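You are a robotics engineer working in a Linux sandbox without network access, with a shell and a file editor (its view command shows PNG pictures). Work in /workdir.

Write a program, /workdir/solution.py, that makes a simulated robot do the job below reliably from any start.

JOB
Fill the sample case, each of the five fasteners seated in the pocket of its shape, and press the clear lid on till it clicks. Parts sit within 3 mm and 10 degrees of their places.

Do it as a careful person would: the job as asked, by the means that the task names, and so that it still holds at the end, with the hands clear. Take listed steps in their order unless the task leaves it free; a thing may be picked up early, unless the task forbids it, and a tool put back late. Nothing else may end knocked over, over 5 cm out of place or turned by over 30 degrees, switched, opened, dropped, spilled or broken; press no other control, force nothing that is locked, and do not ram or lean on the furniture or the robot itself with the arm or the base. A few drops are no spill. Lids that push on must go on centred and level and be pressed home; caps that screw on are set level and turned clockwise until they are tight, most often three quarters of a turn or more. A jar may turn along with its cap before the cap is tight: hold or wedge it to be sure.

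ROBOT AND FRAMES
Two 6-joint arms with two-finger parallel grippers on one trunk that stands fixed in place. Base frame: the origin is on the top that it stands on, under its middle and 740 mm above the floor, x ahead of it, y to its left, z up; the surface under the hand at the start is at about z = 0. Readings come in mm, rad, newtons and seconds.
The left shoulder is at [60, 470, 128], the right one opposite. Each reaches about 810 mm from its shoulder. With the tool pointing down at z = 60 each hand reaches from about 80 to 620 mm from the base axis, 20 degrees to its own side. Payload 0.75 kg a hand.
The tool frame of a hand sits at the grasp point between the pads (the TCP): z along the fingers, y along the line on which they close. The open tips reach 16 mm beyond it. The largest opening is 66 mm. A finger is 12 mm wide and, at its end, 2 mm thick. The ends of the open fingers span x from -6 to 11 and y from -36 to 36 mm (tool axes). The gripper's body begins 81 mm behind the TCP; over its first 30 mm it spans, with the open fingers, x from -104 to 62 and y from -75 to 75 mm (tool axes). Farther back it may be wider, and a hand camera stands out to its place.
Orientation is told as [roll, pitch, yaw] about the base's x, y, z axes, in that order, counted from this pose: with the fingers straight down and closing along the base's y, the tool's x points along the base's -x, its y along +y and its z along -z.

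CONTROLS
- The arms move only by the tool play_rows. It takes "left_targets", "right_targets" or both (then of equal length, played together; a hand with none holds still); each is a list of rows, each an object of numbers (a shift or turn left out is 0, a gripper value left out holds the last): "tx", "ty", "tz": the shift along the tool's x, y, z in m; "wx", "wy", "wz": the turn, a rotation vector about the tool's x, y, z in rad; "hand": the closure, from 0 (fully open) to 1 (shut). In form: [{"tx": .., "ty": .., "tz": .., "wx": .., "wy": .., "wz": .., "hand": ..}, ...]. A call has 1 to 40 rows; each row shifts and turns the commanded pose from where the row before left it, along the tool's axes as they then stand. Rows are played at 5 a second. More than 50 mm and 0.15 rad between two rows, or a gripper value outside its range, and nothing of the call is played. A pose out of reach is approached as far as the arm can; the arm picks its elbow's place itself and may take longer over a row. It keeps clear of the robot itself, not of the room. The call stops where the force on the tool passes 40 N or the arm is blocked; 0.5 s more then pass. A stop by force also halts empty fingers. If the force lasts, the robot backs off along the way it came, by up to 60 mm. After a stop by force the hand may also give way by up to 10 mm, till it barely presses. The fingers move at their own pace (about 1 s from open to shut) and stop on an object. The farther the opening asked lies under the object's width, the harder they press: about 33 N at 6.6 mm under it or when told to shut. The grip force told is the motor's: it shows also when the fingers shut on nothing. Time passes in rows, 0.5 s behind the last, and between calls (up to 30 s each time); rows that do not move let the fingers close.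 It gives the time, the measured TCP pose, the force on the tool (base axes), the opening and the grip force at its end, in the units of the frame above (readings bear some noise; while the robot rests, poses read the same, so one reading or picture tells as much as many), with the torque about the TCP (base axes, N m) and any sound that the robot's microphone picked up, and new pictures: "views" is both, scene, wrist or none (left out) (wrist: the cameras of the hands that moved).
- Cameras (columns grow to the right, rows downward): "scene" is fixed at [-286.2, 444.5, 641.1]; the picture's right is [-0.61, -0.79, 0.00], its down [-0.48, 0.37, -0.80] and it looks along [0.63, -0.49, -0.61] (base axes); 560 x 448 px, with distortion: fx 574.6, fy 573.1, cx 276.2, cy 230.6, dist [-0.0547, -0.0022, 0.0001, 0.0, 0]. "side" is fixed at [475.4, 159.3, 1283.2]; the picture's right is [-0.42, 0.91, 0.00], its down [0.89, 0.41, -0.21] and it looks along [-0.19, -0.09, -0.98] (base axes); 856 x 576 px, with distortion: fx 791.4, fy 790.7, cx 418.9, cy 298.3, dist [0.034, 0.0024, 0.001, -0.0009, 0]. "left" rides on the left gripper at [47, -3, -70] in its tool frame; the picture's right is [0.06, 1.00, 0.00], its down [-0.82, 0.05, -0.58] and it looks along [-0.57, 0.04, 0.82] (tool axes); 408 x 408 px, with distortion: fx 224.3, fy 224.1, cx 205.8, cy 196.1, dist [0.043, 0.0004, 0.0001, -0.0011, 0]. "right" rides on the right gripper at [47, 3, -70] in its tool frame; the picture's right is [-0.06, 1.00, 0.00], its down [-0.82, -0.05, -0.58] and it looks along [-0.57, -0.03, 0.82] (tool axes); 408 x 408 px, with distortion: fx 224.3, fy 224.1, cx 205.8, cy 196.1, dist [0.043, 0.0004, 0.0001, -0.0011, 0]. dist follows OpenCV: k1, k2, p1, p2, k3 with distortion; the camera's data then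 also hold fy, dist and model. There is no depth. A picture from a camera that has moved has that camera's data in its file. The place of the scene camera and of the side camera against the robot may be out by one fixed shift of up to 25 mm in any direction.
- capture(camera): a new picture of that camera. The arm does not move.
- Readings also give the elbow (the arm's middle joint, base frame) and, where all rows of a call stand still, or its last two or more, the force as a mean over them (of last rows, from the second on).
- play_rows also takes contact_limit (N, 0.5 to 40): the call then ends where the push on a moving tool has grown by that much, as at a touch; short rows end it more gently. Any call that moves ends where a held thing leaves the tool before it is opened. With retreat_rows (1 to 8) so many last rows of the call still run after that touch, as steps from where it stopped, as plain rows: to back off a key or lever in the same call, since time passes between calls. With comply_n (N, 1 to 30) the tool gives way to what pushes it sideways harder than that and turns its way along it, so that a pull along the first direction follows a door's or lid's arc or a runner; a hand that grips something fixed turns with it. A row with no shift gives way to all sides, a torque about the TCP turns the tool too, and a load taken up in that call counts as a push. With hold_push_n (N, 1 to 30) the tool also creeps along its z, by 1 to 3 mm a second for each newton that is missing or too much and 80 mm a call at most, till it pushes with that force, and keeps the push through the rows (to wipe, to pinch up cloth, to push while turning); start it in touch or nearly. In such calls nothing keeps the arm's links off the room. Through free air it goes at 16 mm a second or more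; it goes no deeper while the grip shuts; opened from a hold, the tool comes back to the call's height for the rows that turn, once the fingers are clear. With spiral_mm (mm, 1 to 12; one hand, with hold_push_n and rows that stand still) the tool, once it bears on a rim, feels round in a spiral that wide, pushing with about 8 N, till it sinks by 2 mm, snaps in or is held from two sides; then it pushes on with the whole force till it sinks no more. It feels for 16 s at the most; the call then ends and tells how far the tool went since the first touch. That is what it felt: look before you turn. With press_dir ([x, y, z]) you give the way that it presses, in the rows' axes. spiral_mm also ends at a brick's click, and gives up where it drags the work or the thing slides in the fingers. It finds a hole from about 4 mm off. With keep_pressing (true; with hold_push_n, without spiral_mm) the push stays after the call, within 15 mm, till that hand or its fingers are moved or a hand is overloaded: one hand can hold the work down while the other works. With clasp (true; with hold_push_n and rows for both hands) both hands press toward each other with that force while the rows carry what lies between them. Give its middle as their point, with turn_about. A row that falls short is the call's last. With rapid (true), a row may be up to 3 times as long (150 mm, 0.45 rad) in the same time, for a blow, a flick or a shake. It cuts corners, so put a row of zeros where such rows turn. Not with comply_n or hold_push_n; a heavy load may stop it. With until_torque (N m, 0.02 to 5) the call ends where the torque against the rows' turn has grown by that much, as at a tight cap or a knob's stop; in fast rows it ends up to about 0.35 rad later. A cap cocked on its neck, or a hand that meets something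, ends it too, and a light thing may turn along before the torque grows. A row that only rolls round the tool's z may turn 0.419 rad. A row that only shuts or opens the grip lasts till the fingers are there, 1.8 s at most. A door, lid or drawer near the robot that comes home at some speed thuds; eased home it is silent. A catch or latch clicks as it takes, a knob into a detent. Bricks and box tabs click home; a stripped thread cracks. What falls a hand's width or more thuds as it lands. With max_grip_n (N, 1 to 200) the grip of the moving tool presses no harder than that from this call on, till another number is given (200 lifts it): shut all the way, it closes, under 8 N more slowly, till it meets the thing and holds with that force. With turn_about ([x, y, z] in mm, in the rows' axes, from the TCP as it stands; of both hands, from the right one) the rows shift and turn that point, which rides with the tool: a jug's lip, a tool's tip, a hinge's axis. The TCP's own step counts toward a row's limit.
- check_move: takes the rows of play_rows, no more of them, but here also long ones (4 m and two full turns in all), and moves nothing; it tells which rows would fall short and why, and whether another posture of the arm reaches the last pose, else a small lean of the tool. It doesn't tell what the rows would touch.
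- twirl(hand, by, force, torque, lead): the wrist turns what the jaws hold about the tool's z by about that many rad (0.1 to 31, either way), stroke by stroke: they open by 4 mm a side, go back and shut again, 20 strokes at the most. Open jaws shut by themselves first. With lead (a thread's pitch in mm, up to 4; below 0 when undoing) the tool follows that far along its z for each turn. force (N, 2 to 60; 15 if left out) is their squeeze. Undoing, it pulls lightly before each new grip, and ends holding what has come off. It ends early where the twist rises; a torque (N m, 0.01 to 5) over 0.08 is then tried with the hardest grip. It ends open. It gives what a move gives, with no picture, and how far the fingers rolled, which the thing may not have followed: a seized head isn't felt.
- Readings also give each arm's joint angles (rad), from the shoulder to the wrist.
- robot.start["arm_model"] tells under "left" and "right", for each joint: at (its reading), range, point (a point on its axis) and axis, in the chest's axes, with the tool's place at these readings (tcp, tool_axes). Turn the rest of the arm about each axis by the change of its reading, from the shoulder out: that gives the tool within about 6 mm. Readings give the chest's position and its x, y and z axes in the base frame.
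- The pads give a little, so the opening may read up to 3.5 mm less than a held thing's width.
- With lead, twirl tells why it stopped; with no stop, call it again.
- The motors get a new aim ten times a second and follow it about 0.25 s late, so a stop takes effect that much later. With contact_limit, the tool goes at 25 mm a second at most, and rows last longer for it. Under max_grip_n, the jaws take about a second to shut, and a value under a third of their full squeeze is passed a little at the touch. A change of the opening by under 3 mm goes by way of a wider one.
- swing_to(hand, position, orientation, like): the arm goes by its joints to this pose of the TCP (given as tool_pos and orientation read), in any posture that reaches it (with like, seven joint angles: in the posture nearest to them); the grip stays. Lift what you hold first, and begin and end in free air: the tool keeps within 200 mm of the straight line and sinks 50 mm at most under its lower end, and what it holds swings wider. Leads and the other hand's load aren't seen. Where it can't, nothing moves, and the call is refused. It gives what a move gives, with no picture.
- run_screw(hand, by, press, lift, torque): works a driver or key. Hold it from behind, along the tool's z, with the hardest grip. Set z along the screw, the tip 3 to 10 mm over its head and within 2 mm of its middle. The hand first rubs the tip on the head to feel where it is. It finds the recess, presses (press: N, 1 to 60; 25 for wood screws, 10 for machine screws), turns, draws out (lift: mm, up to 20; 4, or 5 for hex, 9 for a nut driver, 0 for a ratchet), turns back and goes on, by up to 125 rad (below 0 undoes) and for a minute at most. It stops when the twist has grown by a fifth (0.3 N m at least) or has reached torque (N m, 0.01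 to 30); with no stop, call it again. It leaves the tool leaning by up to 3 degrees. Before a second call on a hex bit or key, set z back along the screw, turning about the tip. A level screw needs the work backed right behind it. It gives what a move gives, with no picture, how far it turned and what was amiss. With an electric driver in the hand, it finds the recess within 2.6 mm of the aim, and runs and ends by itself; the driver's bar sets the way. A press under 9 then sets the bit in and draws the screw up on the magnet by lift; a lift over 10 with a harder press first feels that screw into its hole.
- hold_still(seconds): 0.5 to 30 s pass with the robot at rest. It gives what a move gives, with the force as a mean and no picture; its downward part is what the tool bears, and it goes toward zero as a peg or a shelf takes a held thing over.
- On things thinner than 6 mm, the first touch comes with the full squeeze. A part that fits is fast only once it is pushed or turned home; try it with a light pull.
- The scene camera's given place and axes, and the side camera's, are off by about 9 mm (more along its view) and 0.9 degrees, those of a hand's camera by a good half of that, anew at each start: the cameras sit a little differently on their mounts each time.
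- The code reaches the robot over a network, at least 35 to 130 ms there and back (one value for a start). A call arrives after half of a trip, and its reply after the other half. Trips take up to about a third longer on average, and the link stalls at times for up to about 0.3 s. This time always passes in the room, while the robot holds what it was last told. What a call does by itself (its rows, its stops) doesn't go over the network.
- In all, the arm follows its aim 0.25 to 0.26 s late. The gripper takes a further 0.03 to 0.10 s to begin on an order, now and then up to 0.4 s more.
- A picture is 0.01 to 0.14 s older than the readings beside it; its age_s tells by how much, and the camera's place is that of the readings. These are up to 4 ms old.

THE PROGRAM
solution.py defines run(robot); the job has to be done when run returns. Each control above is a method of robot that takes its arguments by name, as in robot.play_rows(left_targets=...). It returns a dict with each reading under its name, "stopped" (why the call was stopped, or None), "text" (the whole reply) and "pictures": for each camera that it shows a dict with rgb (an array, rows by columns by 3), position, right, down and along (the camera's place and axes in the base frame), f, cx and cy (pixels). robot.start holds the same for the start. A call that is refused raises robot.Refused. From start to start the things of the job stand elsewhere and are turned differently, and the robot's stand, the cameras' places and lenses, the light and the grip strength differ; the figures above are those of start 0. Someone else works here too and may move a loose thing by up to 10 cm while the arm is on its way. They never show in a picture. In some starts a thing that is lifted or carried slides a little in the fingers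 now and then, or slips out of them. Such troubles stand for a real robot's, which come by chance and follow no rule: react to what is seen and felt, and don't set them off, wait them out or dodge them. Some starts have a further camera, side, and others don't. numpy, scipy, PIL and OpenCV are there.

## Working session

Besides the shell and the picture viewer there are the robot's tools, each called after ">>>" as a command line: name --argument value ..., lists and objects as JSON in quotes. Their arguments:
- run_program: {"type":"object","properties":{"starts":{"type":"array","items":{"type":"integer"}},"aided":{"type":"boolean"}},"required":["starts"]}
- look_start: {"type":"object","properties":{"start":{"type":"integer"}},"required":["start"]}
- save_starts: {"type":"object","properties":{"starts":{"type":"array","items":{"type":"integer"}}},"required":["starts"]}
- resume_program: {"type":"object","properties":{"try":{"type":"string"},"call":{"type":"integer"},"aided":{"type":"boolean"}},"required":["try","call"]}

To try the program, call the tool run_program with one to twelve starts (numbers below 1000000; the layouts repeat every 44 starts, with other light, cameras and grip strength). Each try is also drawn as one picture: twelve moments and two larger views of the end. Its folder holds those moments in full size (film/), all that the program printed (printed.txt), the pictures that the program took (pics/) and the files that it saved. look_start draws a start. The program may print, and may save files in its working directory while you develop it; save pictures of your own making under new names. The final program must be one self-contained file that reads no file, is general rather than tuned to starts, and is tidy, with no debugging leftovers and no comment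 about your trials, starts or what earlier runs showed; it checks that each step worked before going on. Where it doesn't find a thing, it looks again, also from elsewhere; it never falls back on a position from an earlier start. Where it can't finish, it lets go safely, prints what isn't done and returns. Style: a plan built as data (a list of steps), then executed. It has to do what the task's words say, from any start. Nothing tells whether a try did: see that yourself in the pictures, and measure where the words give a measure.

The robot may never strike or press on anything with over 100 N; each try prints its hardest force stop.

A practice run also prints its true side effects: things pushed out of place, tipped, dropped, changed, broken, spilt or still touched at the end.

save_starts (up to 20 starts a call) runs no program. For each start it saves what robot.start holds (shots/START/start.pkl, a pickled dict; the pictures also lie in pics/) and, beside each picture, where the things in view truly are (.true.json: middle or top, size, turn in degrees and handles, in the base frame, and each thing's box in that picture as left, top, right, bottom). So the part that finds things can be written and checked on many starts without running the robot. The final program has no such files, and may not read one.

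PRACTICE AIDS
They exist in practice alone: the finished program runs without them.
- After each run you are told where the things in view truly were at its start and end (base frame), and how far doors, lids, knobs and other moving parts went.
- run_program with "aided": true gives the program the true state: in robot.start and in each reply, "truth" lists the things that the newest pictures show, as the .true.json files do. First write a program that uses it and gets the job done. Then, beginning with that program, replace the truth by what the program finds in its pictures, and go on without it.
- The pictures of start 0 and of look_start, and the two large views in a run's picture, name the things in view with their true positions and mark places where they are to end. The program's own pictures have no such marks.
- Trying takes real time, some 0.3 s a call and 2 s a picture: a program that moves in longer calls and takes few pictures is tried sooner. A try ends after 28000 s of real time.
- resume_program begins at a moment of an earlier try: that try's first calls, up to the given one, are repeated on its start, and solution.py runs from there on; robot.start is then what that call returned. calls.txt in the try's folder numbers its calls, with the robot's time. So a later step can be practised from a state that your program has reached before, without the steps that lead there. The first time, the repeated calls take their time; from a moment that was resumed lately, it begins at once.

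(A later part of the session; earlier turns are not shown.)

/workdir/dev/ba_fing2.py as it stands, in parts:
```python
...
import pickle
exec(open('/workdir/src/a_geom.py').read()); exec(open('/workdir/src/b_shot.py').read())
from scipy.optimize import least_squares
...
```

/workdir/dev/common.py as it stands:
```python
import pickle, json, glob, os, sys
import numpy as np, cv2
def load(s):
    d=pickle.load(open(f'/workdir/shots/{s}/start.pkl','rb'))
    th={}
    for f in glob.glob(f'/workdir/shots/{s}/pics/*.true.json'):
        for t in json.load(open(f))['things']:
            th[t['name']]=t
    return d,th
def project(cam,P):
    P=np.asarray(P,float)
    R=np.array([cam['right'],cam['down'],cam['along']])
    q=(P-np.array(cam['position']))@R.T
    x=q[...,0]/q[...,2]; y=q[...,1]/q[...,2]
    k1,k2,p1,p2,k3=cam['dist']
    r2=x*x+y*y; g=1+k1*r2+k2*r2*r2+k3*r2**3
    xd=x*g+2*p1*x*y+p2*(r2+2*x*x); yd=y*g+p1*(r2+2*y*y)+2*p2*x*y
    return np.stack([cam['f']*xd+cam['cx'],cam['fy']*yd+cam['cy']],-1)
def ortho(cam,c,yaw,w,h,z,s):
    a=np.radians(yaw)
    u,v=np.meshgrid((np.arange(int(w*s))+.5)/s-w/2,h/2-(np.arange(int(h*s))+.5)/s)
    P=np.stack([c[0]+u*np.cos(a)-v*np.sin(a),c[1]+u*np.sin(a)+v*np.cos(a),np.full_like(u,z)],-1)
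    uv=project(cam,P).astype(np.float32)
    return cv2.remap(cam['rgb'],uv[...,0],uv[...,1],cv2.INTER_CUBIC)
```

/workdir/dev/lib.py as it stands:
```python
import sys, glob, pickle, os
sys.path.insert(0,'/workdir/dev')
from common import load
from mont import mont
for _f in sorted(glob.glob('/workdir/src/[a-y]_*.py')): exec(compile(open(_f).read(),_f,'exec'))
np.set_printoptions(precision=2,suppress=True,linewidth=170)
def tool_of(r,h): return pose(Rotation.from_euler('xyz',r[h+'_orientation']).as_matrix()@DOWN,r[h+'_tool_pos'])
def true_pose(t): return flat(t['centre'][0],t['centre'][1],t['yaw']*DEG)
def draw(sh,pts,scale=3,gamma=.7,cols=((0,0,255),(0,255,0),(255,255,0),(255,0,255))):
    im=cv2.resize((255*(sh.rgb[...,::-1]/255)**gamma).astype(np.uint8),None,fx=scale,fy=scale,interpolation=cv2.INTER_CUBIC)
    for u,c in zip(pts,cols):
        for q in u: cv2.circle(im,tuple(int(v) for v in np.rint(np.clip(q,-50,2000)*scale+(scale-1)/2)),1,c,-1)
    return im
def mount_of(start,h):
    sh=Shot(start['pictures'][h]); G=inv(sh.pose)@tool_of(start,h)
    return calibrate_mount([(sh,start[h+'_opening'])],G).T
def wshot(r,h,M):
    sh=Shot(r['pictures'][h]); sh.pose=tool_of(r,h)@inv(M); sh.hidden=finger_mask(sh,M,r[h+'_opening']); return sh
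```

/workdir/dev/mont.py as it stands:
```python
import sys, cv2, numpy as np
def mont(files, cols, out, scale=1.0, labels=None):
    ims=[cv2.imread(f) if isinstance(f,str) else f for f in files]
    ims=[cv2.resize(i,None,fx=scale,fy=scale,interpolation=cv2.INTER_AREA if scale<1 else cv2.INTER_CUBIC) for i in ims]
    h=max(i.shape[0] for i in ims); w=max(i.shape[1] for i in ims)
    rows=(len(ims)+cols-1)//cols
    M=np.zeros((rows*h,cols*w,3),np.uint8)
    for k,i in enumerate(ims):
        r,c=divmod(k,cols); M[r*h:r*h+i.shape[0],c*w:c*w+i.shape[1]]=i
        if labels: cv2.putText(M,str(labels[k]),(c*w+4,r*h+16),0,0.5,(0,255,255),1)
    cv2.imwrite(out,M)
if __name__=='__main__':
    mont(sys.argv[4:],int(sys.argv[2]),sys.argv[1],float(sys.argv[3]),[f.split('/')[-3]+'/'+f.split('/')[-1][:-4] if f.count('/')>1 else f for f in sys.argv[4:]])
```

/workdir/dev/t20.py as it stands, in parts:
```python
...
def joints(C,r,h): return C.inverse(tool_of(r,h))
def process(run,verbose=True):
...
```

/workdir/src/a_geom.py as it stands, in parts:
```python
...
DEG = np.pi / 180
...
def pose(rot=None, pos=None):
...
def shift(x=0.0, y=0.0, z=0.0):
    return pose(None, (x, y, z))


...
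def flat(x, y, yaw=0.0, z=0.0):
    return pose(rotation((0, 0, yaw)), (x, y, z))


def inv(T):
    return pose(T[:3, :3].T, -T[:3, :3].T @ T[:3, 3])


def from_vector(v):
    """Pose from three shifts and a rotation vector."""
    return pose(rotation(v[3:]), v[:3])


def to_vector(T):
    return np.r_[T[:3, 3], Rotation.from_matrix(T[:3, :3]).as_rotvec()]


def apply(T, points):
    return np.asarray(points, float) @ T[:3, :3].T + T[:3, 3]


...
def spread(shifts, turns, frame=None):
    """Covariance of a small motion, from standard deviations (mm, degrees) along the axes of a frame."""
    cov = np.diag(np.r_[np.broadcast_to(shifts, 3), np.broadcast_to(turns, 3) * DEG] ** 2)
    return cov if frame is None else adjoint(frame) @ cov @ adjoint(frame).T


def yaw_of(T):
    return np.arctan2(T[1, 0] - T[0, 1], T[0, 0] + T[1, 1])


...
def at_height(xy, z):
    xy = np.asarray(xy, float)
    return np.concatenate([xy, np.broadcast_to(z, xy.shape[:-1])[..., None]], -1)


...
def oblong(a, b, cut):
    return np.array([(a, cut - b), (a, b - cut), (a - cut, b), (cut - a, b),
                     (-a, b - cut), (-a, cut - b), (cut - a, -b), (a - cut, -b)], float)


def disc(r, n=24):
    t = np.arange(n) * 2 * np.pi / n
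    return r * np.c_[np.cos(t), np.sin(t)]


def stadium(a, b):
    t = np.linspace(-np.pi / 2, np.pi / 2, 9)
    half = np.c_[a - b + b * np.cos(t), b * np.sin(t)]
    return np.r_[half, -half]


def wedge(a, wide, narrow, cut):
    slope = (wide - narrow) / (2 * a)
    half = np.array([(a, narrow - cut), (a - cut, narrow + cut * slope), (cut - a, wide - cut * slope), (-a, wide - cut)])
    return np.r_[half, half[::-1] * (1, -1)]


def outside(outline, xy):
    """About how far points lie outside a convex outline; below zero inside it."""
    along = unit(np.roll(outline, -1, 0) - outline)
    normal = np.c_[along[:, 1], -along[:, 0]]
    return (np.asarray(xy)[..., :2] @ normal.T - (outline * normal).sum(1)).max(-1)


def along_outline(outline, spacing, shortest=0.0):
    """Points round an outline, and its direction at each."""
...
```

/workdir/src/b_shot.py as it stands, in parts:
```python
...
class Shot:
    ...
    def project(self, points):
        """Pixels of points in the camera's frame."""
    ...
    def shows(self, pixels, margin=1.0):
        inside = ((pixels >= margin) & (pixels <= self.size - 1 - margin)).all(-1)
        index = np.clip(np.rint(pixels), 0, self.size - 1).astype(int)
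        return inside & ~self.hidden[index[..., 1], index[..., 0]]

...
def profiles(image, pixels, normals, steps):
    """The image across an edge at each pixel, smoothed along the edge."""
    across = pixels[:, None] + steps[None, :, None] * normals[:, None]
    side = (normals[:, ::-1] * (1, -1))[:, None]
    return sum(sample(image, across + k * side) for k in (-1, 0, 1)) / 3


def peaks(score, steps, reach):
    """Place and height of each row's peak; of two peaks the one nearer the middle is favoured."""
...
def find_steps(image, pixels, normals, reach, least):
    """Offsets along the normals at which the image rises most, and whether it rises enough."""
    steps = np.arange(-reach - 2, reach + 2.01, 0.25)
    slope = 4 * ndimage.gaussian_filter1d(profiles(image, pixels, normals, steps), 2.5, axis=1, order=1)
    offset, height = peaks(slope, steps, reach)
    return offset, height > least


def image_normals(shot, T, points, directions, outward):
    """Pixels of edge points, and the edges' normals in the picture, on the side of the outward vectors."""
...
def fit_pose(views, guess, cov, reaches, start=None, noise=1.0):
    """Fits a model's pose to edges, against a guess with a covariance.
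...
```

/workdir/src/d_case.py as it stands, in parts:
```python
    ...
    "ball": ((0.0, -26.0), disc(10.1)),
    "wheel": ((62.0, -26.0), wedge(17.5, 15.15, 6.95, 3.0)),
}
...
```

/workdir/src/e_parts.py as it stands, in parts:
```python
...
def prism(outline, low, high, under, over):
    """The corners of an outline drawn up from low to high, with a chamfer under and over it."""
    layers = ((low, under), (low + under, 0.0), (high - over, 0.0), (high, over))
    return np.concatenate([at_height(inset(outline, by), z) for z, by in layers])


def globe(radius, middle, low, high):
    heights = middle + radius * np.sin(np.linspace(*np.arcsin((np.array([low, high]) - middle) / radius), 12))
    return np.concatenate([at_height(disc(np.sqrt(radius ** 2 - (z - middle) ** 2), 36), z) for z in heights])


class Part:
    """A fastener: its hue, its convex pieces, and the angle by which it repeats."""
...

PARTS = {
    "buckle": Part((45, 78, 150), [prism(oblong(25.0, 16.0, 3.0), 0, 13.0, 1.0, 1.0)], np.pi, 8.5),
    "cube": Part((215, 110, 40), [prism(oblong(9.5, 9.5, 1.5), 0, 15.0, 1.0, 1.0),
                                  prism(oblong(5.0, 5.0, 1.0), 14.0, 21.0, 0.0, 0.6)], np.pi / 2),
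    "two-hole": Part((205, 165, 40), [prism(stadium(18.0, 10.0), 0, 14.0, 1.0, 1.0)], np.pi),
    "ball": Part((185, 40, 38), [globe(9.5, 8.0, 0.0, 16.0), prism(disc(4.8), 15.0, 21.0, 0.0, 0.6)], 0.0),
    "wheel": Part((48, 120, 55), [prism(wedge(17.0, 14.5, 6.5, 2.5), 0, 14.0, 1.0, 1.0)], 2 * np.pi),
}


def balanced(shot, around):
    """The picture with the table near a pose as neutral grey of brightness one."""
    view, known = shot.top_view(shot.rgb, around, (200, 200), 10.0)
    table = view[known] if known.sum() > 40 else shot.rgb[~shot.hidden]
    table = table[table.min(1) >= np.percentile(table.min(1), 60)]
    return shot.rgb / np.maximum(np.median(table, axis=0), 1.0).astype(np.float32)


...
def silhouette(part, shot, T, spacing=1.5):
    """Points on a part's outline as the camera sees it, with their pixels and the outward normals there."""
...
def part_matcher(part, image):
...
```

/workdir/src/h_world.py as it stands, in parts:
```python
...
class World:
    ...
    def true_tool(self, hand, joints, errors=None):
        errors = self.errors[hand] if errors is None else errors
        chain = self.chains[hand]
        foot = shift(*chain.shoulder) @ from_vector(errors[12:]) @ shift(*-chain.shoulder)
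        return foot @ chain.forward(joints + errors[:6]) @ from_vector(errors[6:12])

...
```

```bash
cd /workdir; cat > dev/ba_parts.py <<'EOF'
from lib import *
from scipy.optimize import least_squares
M,err,Vs=pickle.load(open('/workdir/dev/partviews.pkl','rb'))
B={
'buckle':(dict(a=25,b=16,c=3,u=1,o=1),lambda p:[prism(oblong(p['a'],p['b'],p['c']),0,13,p['u'],p['o'])]),
'cube':(dict(a=9.5,c=1.5,h=15,u=1,o=1,pa=5,pc=1,po=.6),lambda p:[prism(oblong(p['a'],p['a'],p['c']),0,p['h'],p['u'],p['o']),prism(oblong(p['pa'],p['pa'],p['pc']),14,21,0,p['po'])]),
'two-hole':(dict(a=18,b=10,u=1,o=1),lambda p:[prism(stadium(p['a'],p['b']),0,14,p['u'],p['o'])]),
'ball':(dict(r=9.5,m=8,hi=16,pr=4.8,po=.6),lambda p:[globe(p['r'],p['m'],0,p['hi']),prism(disc(p['pr']),15,21,0,p['po'])]),
'wheel':(dict(a=17,w=14.5,n=6.5,c=2.5,c2=2.5,u=1,o=1),lambda p:[prism(wedge2(p['a'],p['w'],p['n'],p['c'],p['c2']),0,14,p['u'],p['o'])]),
}
def wedge2(a, wide, narrow, cut, cut2):
    slope = (wide - narrow) / (2 * a)
    half = np.array([(a, narrow - cut2), (a - cut2, narrow + cut2 * slope), (cut - a, wide - cut * slope), (-a, wide - cut)])
    return np.r_[half, half[::-1] * (1, -1)]
ims=[]
for n,(p0,build) in B.items():
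    V=[v for v in Vs if v['n']==n and v['tag']!='strap buckle|low']; keys=list(p0); p=dict(p0); part=PARTS[n]
    for v in V: v['img']=balanced(v['sh'],v['W'])
    W=V[0]['sh'].pose@V[0]['T']; W=flat(W[0,3],W[1,3],yaw_of(W))
    x=np.r_[[p[k] for k in keys],0,np.zeros(4),np.zeros(3*len(V))]; nk=len(keys)
    def unpack(x):
        pt=Part(part.colour,build(dict(zip(keys,x))),part.period,part.notch); Wp=W@flat(x[nk+1],x[nk+2],x[nk+3]*DEG,x[nk+4])
        return pt,[inv(v['sh'].pose)@Wp@shift(*x[nk+5+3*i:][:3]) for i,v in enumerate(V)]
    for it in range(2):
        pt,Ts=unpack(x)
        for v,T in zip(V,Ts):
            P,N,F,ok=part_matcher(pt,v['img'])(v['sh'],T,3); v['F']=F[ok]
        def res(x,sep=False):
            pt,Ts=unpack(x); o=[]
            for v,T in zip(V,Ts):
                d=[]
                for pc in pt.pieces:
                    u=v['sh'].project(apply(T,pc)); hull=u[cv2.convexHull(u.astype(np.float32),returnPoints=False)[:,0]]
                    d.append(outside(hull,v['F']))
                o.append(np.min(d,0)-x[nk])
            if sep: return o
            return np.r_[np.concatenate(o)/.6,x[nk+5:]/.2,x[nk+4]/.5,x[nk]/BS,(x[:nk]-[p0[k] for k in keys])/2]
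        BS=float(sys.argv[1])
        x=least_squares(res,x,loss='soft_l1',f_scale=.7,diff_step=None,max_nfev=15).x
    e=res(x,True)
    print(n,{k:round(float(v),2) for k,v in zip(keys,x)},'bias %.2f z %.2f'%(x[nk],x[nk+4]),'res',np.percentile(np.concatenate(e),[5,25,50,75,95]),'view sd',x[nk+5:].reshape(-1,3).std(0))
    pt,Ts=unpack(x)
    for i in (0,3,6,8):
        v,T=V[i],Ts[i]; P,U,N=silhouette(pt,v['sh'],T,.5); c=U.mean(0); w=224*34/T[2,3]
        A=np.array([[w/180,0,c[0]-w],[0,w/180,c[1]-w]])
        im=cv2.warpAffine(v['sh'].rgb[...,::-1].astype(np.uint8),A,(360,360),flags=cv2.INTER_CUBIC|cv2.WARP_INVERSE_MAP)
        for q in U: cv2.circle(im,tuple(np.rint((q-c+w)*180/w).astype(int).tolist()),0,(255,255,255),-1)
        for q in v['F']: cv2.circle(im,tuple(np.rint((q-c+w)*180/w).astype(int).tolist()),1,(0,0,0),-1)
        ims.append(im)
mont([ims[4*j+i] for i in range(4) for j in range(5)],5,'/workdir/view/a.png')
EOF
cd dev; python ba_parts.py 1; python ba_parts.py 0.001
```

```text
buckle {'a': 25.05, 'b': 16.06, 'c': 3.1, 'u': 1.27, 'o': 0.61} bias -0.39 z 0.04 res [-0.37 -0.1   0.02  0.11  0.28] view sd [0.08 0.13 0.08]
cube {'a': 9.61, 'c': 1.71, 'h': 15.86, 'u': 1.47, 'o': -0.1, 'pa': 4.65, 'pc': 1.28, 'po': -1.01} bias -0.47 z 0.05 res [-0.27 -0.08  0.    0.1   0.26] view sd [0.12 0.17 0.17]
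two-hole {'a': 18.45, 'b': 10.49, 'u': 0.78, 'o': 1.36} bias -1.23 z 0.62 res [-0.33 -0.11  0.01  0.12  0.28] view sd [0.16 0.14 0.13]
ball {'r': 9.61, 'm': 8.25, 'hi': 16.39, 'pr': 4.86, 'po': 0.44} bias -0.29 z 0.95 res [-0.58 -0.09  0.03  0.11  0.24] view sd [0.18 0.1  0.08]
wheel {'a': 16.92, 'w': 14.66, 'n': 6.5, 'c': 3.32, 'c2': 1.76, 'u': 0.96, 'o': -0.2} bias -0.66 z 0.58 res [-0.5  -0.11  0.01  0.13  0.36] view sd [0.13 0.1  0.29]
buckle {'a': 24.9, 'b': 15.92, 'c': 3.01, 'u': 1.38, 'o': 0.71} bias -0.00 z 0.04 res [-0.37 -0.11  0.01  0.11  0.28] view sd [0.07 0.13 0.07]
cube {'a': 9.47, 'c': 1.62, 'h': 16.36, 'u': 1.09, 'o': 1.18, 'pa': 5.29, 'pc': 1.56, 'po': 0.4} bias -0.00 z 0.73 res [-0.31 -0.1   0.01  0.1   0.26] view sd [0.12 0.16 0.15]
two-hole {'a': 17.9, 'b': 9.95, 'u': 1.67, 'o': 1.01} bias -0.00 z 0.05 res [-0.39 -0.1   0.    0.12  0.27] view sd [0.19 0.16 0.21]
ball {'r': 9.48, 'm': 8.34, 'hi': 16.92, 'pr': 4.72, 'po': 0.39} bias -0.00 z 0.87 res [-0.56 -0.09  0.03  0.12  0.23] view sd [0.19 0.1  0.08]
wheel {'a': 16.61, 'w': 14.27, 'n': 6.26, 'c': 3.08, 'c2': 1.62, 'u': 1.27, 'o': -0.25} bias -0.00 z 0.41 res [-0.5  -0.11  0.01  0.12  0.35] view sd [0.14 0.11 0.32]/workdir/src/e_parts.py:17: RuntimeWarning: invalid value encountered in arcsin
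  heights = middle + radius * np.sin(np.linspace(*np.arcsin((np.array([low, high]) - middle) / radius), 12))
/workdir/src/e_parts.py:17: RuntimeWarning: invalid value encountered in arcsin
  heights = middle + radius * np.sin(np.linspace(*np.arcsin((np.array([low, high]) - middle) / radius), 12))
```

View /workdir/view/a.png

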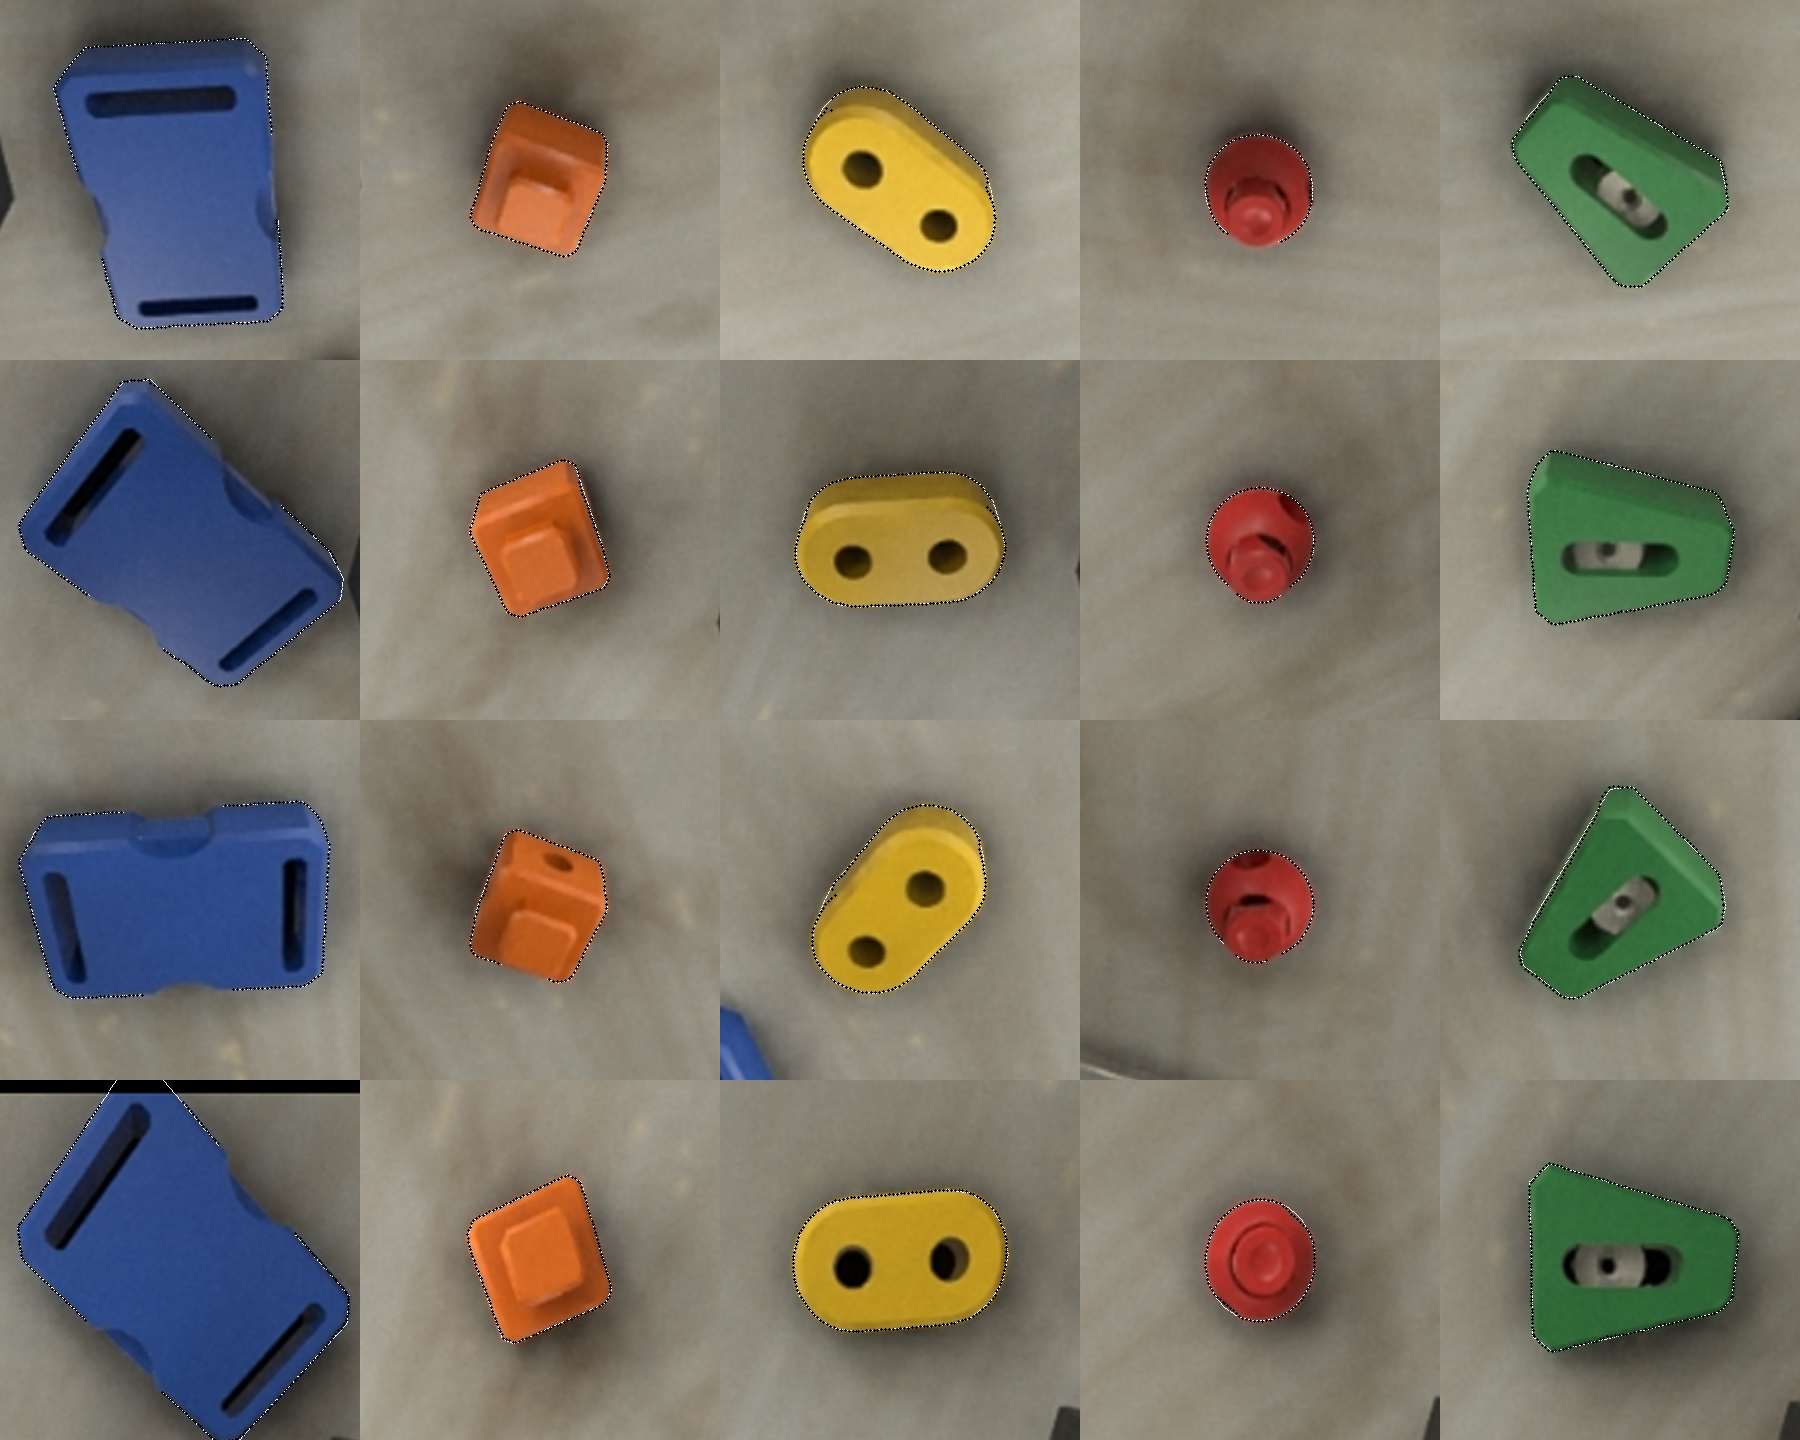

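```bash
cd /workdir; python - <<'EOF'
s=open('src/a_geom.py').read()
s=s.replace('''def wedge(a, wide, narrow, cut):
    slope = (wide - narrow) / (2 * a)
    half = np.array([(a, narrow - cut), (a - cut, narrow + cut * slope), (cut - a, wide - cut * slope), (-a, wide - cut)])
''','''def wedge(a, wide, narrow, cut, nick):
    slope = (wide - narrow) / (2 * a)
    half = np.array([(a, narrow - nick), (a - nick, narrow + nick * slope), (cut - a, wide - cut * slope), (-a, wide - cut)])
''')
open('src/a_geom.py','w').write(s)
s=open('src/d_case.py').read().replace("wedge(17.5, 15.15, 6.95, 3.0)","wedge(17.5, 15.15, 6.95, 3.4, 2.0)"); open('src/d_case.py','w').write(s)
s=open('src/e_parts.py').read()
a=s.index('PARTS = {'); b=s.index('def balanced')
s=s[:a]+'''PARTS = {
    "buckle": Part((45, 78, 150), [prism(oblong(24.9, 15.92, 3.0), 0, 13.0, 1.3, 0.7)], np.pi, 8.5),
    "cube": Part((215, 110, 40), [prism(oblong(9.48, 9.48, 1.6), 0, 16.9, 1.4, 1.0),
                                  prism(oblong(5.2, 5.2, 1.5), 16.0, 21.3, 0.0, 0.4)], np.pi / 2),
    "two-hole": Part((205, 165, 40), [prism(stadium(17.9, 9.95), 0, 14.0, 1.6, 1.0)], np.pi),
    "ball": Part((185, 40, 38), [globe(9.48, 9.0, 0.0, 17.3), prism(disc(4.7), 16.0, 21.5, 0.0, 0.4)], 0.0),
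    "wheel": Part((48, 120, 55), [prism(wedge(16.7, 14.35, 6.3, 3.1, 1.65), 0, 14.3, 1.4, 0.1)], 2 * np.pi),
}


'''+s[b:]
open('src/e_parts.py','w').write(s)
EOF
cat > dev/t21.py <<'EOF'
from t20 import *
L,M,W=process('006_start39',False); h='left'; C=W.chains[h]; ims=[]; lab=[]; Vs=[]
for tag,r,c in L:
    if not tag.startswith('case lid'): continue
    t=[t for t in r['truth'] if t['name']=='case lid']
    q=joints(C,r,h); sh=wshot(r,h,M); sh.pose=W.true_tool(h,q)@inv(M)
    print(tag,t[0]['centre'],t[0]['yaw'],r['left_tool_pos'])
    Vs.append(dict(tag=tag,sh=sh,W=true_pose(t[0])))
    ims.append(sh.rgb[:300,:,::-1].astype(np.uint8)); lab.append(tag)
pickle.dump(Vs,open('/workdir/dev/lidviews.pkl','wb'))
k=[0,2,3,5,7,9,12,13,14]
mont([ims[i] for i in k],3,'/workdir/view/a.png',1.6,[lab[i] for i in k])
EOF
cd dev; python t21.py
```

```text
[ 0.42 -0.21  0.09  1.12 -2.49  4.03] [-0.46  0.02  0.07] [-2.69  2.21  1.87] [0.28 0.13 0.12 0.05 0.12 0.24]
case lid|-130 [450.0, 273.0, 25.0] 73.0 [470.6, 273.7, 125.7]
case lid|-90 [450.0, 273.0, 25.0] 73.0 [460.0, 281.0, 117.4]
case lid|-45 [450.0, 273.0, 25.0] 73.0 [445.3, 281.6, 118.2]
case lid|0 [450.0, 273.0, 25.0] 73.0 [435.8, 269.3, 117.6]
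case lid|45 [450.0, 273.0, 25.0] 73.0 [435.8, 253.8, 123.4]
case lid|90 [450.0, 273.0, 25.0] 73.0 [448.1, 246.7, 123.8]
case lid|130 [450.0, 273.0, 25.0] 73.0 [460.7, 244.6, 123.5]
case lid|top90 [450.0, 273.0, 25.0] 73.0 [469.5, 286.1, 102.1]
case lid|top45 [450.0, 273.0, 25.0] 73.0 [478.8, 269.5, 102.3]
case lid|top0 [450.0, 273.0, 25.0] 73.0 [475.6, 249.6, 101.3]
case lid|top-45 [450.0, 273.0, 25.0] 73.0 [459.2, 237.2, 91.5]
case lid|top-90 [450.0, 273.0, 25.0] 73.0 [439.9, 241.9, 94.9]
case lid|low-45 [450.0, 273.0, 25.0] 73.0 [425.2, 336.9, 89.4]
case lid|low0 [450.0, 273.0, 25.0] 73.0 [384.1, 294.7, 90.0]
case lid|low45 [450.0, 273.0, 25.0] 73.0 [380.7, 239.3, 91.1]
```

View /workdir/view/a.png

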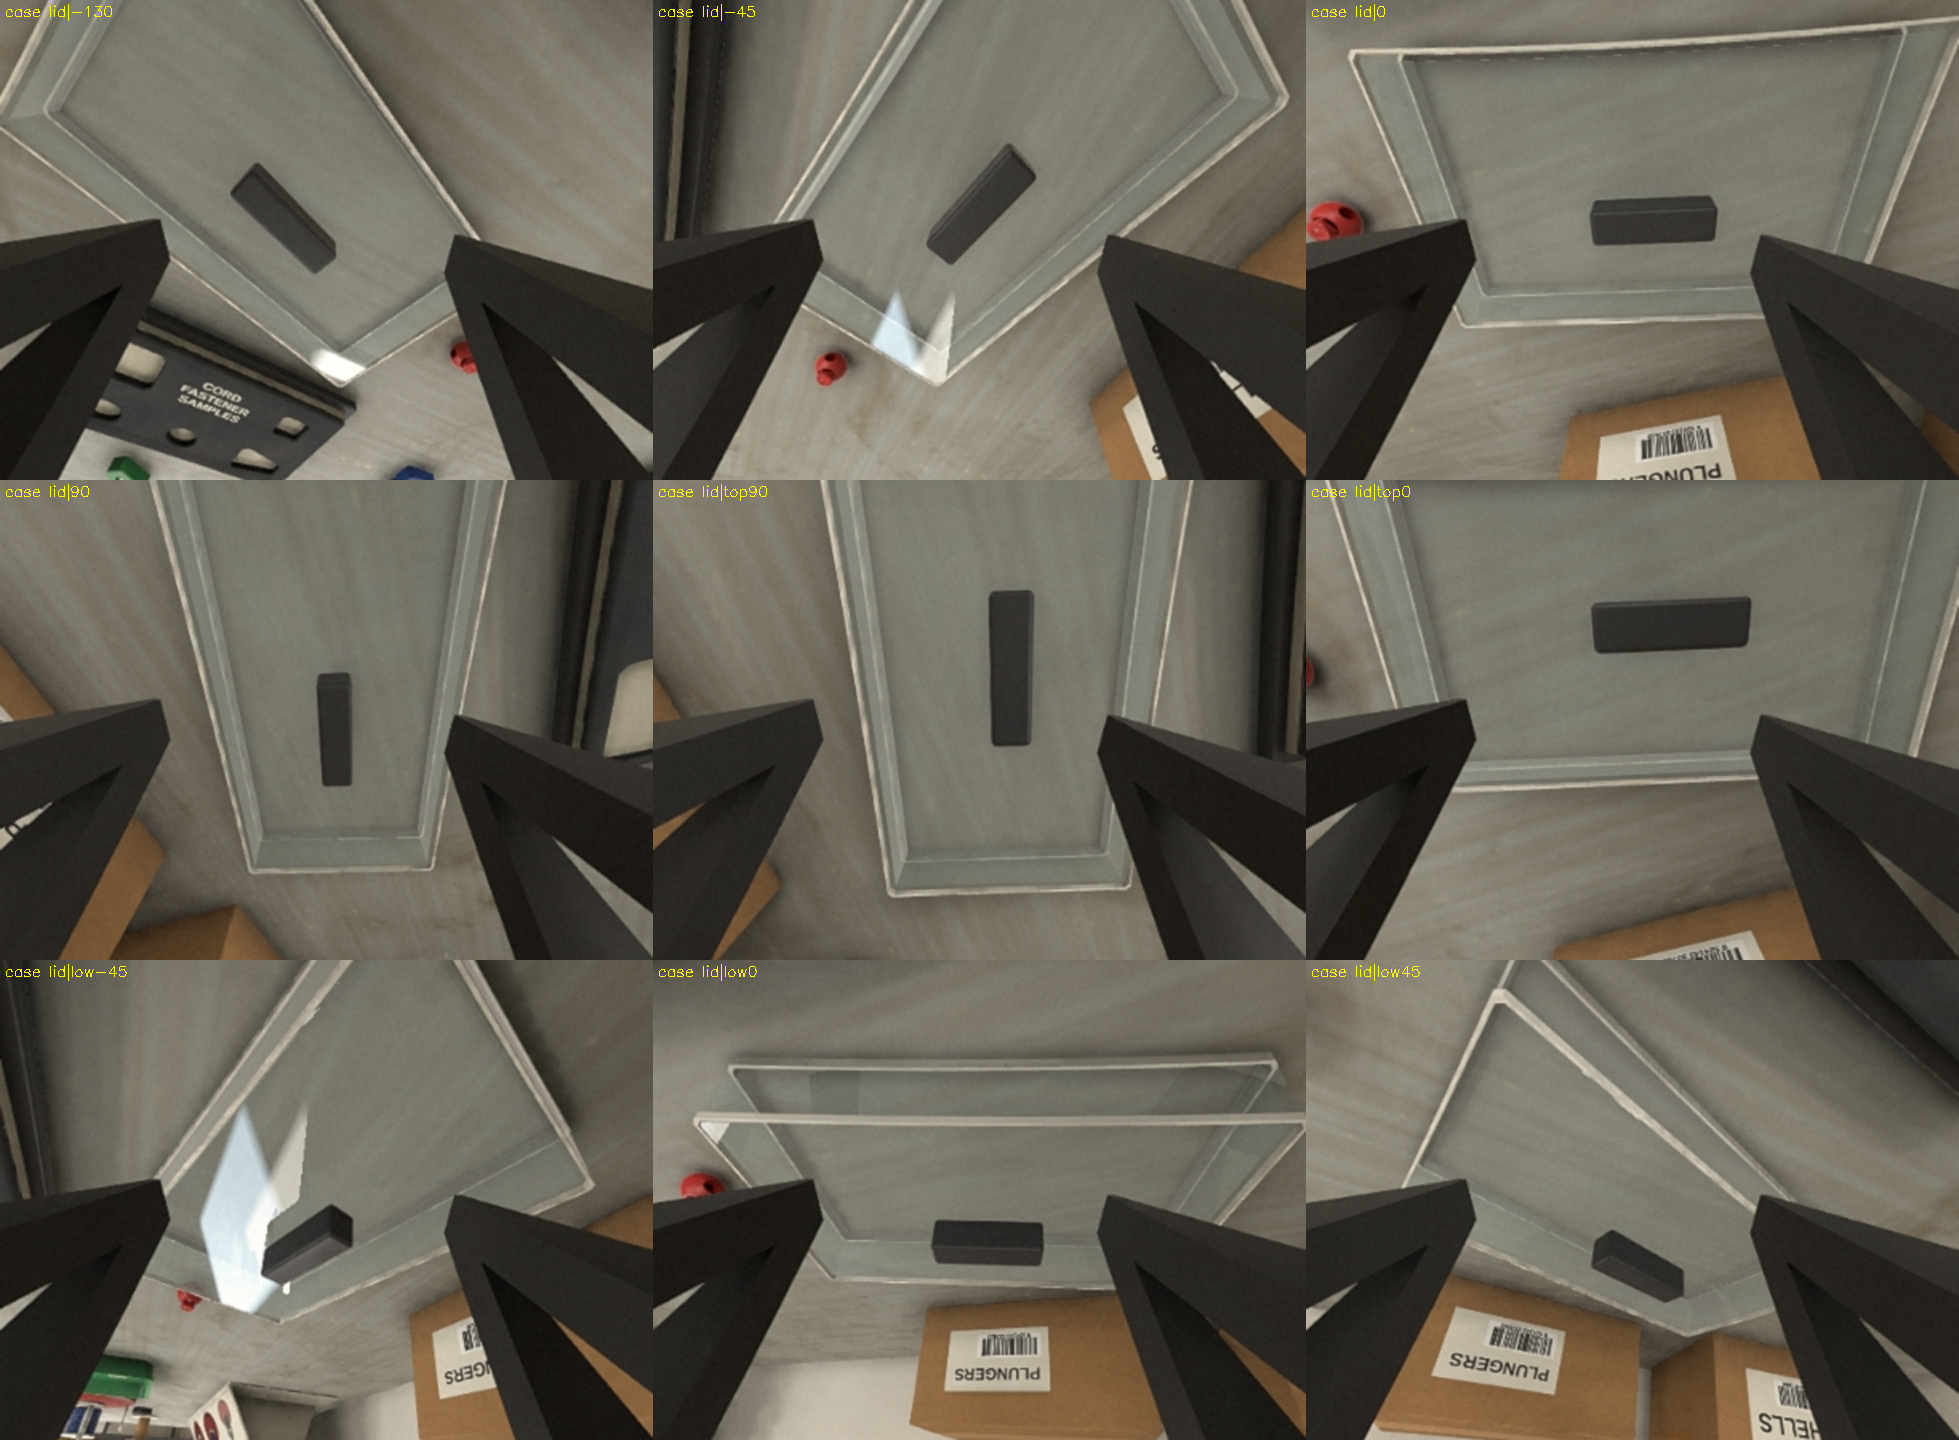

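```bash
cd /workdir; cat > src/f_lid.py <<'EOF'
# ---------------------------------------------------------------- the lid (origin: middle of its lower rim)

LID = oblong(96.5, 55.5, 2.0)
LID_TOP, HANDLE_TOP, RIM = 34.0, 50.0, 2.5
HANDLE = Part((60, 60, 60), [prism(oblong(22.0, 6.0, 0.8), LID_TOP, HANDLE_TOP, 0.5, 0.6)], np.pi)
RIM_LINE = oblong(95.2, 54.2, 2.0)
RIM_LEVELS = (1.2, 32.8)


def find_lines(image, pixels, normals, widths, reach, least):
    """Offsets along the normals of bright lines of about these widths, and whether they stand out enough."""
    steps = np.arange(-reach - 1, reach + 1.01, 0.25)
    apart = normals * np.maximum(0.5 * widths + 1.2, 2.0)[:, None]
    near = normals * (0.22 * widths)[:, None]
    line = (profiles(image, pixels + near, normals, steps) + profiles(image, pixels - near, normals, steps)) / 2
    beside = np.maximum(profiles(image, pixels + apart, normals, steps), profiles(image, pixels - apart, normals, steps))
    offset, height = peaks(ndimage.gaussian_filter1d(line - beside, 2.0, axis=1), steps, reach)
    return offset, height > least


def lid_matcher(shot, covered=None):
    light = 100 * np.log(shot.grey + 10)

    def match(shot, T, reach):
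        points, pixels, normals = silhouette(HANDLE, shot, T)
        offset, ok = find_steps(shot.grey, pixels, normals, reach, 4.0)
        found = [(points, normals, pixels, offset, ok)]
        xy, along = along_outline(RIM_LINE, 4.0, 5.0)
        out = at_height(along[:, ::-1] * (1, -1), 0.0)
        lines = [(at_height(xy, z), *image_normals(shot, T, at_height(xy, z), at_height(along, 0.0), out)) for z in RIM_LEVELS]
        gap = np.abs(((lines[0][1] - lines[1][1]) * lines[1][2]).sum(1))
        for points, pixels, normals in lines:
            widths = 1.2 * RIM * shot.focal[0] / np.maximum(apply(T, points)[:, 2], 30.0)
            offset, ok = find_lines(light, pixels, normals, widths, reach, 3.0)
            found.append([v[gap > widths + 3] for v in (points, normals, pixels, offset, ok)])
        points, normals, pixels, offset, ok = (np.concatenate(v) for v in zip(*found))
        seen = shot.shows(pixels + 4 * normals, 2) & shot.shows(pixels - 4 * normals, 2)
        return points[seen], normals[seen], (pixels + offset[:, None] * normals)[seen], ok[seen]

    return match


EOF
cat > dev/ba_lid.py <<'EOF'
from lib import *
import lib
from scipy.optimize import least_squares
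V=pickle.load(open('/workdir/dev/lidviews.pkl','rb'))
Wl=V[0]['W']
p0=dict(ha=22,hb=6,hc=.8,lo=34,hi=50,hu=.5,ho=.6,a0=95.2,b0=54.2,z0=1.2,a1=95.2,b1=54.2,z1=32.8); keys=list(p0); nk=len(keys)
def setp(p):
    lib.HANDLE=Part((60,60,60),[prism(oblong(p['ha'],p['hb'],p['hc']),p['lo'],p['hi'],p['hu'],p['ho'])],np.pi)
    lib.RIM_LINE=oblong((p['a0']+p['a1'])/2,(p['b0']+p['b1'])/2,2); lib.RIM_LEVELS=(p['z0'],p['z1'])
f=fit_pose([(v['sh'],inv(v['sh'].pose),lid_matcher(v['sh'])) for v in V],Wl,spread((3,3,.5),(.1,.1,2)),(10,8,6,4,3))
Wl=f.T; print(f.share,to_vector(inv(V[0]['W'])@Wl))
x=np.r_[[p0[k] for k in keys],np.zeros(3),np.zeros(6*len(V))]
def Ts(x): return [from_vector(x[nk+3+6*i:][:6]*[1,1,1,DEG,DEG,DEG])@inv(v['sh'].pose)@Wl@flat(x[nk],x[nk+1],x[nk+2]*DEG) for i,v in enumerate(V)]
for it in range(3):
    p=dict(zip(keys,x)); setp(p)
    for v,T in zip(V,Ts(x)):
        P,N,F,ok=lid_matcher(v['sh'])(v['sh'],T,4 if it==0 else 2.5); hd=np.abs(P[:,:2]).max(1)<40
        v['F']=F[ok&hd]; m=ok&~hd; v['R']=(P[m],N[m],F[m],P[m,2]>15,np.abs(P[m,0])>94.3); v['all']=(v['sh'].project(apply(T,P)),F[ok])
    def res(x,sep=False):
        p=dict(zip(keys,x)); pc=prism(oblong(p['ha'],p['hb'],p['hc']),p['lo'],p['hi'],p['hu'],p['ho']); o=[];o2=[]
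        for v,T in zip(V,Ts(x)):
            u=v['sh'].project(apply(T,pc)); o.append(outside(u[cv2.convexHull(u.astype(np.float32),returnPoints=False)[:,0]],v['F']))
            P,N,F,top,end=v['R']; P=P.copy()
            P[:,2]=np.where(top,p['z1'],p['z0']); P[end,0]=np.sign(P[end,0])*np.where(top,p['a1'],p['a0'])[end]; P[~end,1]=np.sign(P[~end,1])*np.where(top,p['b1'],p['b0'])[~end]
            o2.append(((F-v['sh'].project(apply(T,P)))*N).sum(1))
        if sep: return o,o2
        return np.r_[np.concatenate(o)/.6,np.concatenate(o2)/1.,(x[nk+3:].reshape(-1,6)/[.25,.25,.25,.1,.1,.1]).ravel(),(x[:nk]-[p0[k] for k in keys])/2]
    x=least_squares(res,x,loss='soft_l1',f_scale=.7,max_nfev=8).x
    o,o2=res(x,True); top=np.concatenate([v['R'][3] for v in V]); o2=np.concatenate(o2)
    print({k:round(float(v),2) for k,v in zip(keys,x)},[np.percentile(e,[5,25,50,75,95]) for e in (np.concatenate(o),o2[top],o2[~top])],x[nk+3:].reshape(-1,6).std(0))
mont([draw(V[i]['sh'],V[i]['all'],2)[:600] for i in (0,3,5,7,13,14)],3,'/workdir/view/a.png',.8)
EOF
cd dev; python ba_lid.py
```

```text
0.26700196807347476 [-3.48 -3.73  3.51 -0.    0.01 -0.01]
{'ha': 23.71, 'hb': 6.81, 'hc': 1.08, 'lo': 33.59, 'hi': 48.9, 'hu': -0.18, 'ho': 2.34, 'a0': 96.25, 'b0': 55.16, 'z0': 3.27, 'a1': 96.63, 'b1': 55.29, 'z1': 31.08} [array([-0.49, -0.24, -0.08,  0.05,  0.18]), array([-0.9 , -0.31, -0.03,  0.26,  1.03]), array([-0.68, -0.28,  0.04,  0.3 ,  0.77])] [0.26 0.17 0.28 0.22 0.23 0.27]
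{'ha': 23.9, 'hb': 6.87, 'hc': 1.28, 'lo': 32.67, 'hi': 48.18, 'hu': 0.03, 'ho': 2.46, 'a0': 96.97, 'b0': 55.54, 'z0': 1.95, 'a1': 97.13, 'b1': 55.53, 'z1': 30.29} [array([-0.28, -0.08,  0.  ,  0.09,  0.2 ]), array([-0.68, -0.29, -0.05,  0.26,  0.91]), array([-0.61, -0.25,  0.01,  0.26,  0.74])] [0.31 0.32 0.24 0.29 0.3  0.26]
{'ha': 23.88, 'hb': 6.86, 'hc': 1.27, 'lo': 32.71, 'hi': 48.18, 'hu': 0.01, 'ho': 2.43, 'a0': 96.95, 'b0': 55.53, 'z0': 2.0, 'a1': 97.12, 'b1': 55.52, 'z1': 30.32} [array([-0.29, -0.08,  0.01,  0.09,  0.2 ]), array([-0.67, -0.29, -0.06,  0.25,  0.92]), array([-0.61, -0.25,  0.02,  0.26,  0.74])] [0.31 0.33 0.26 0.3  0.29 0.26]
```

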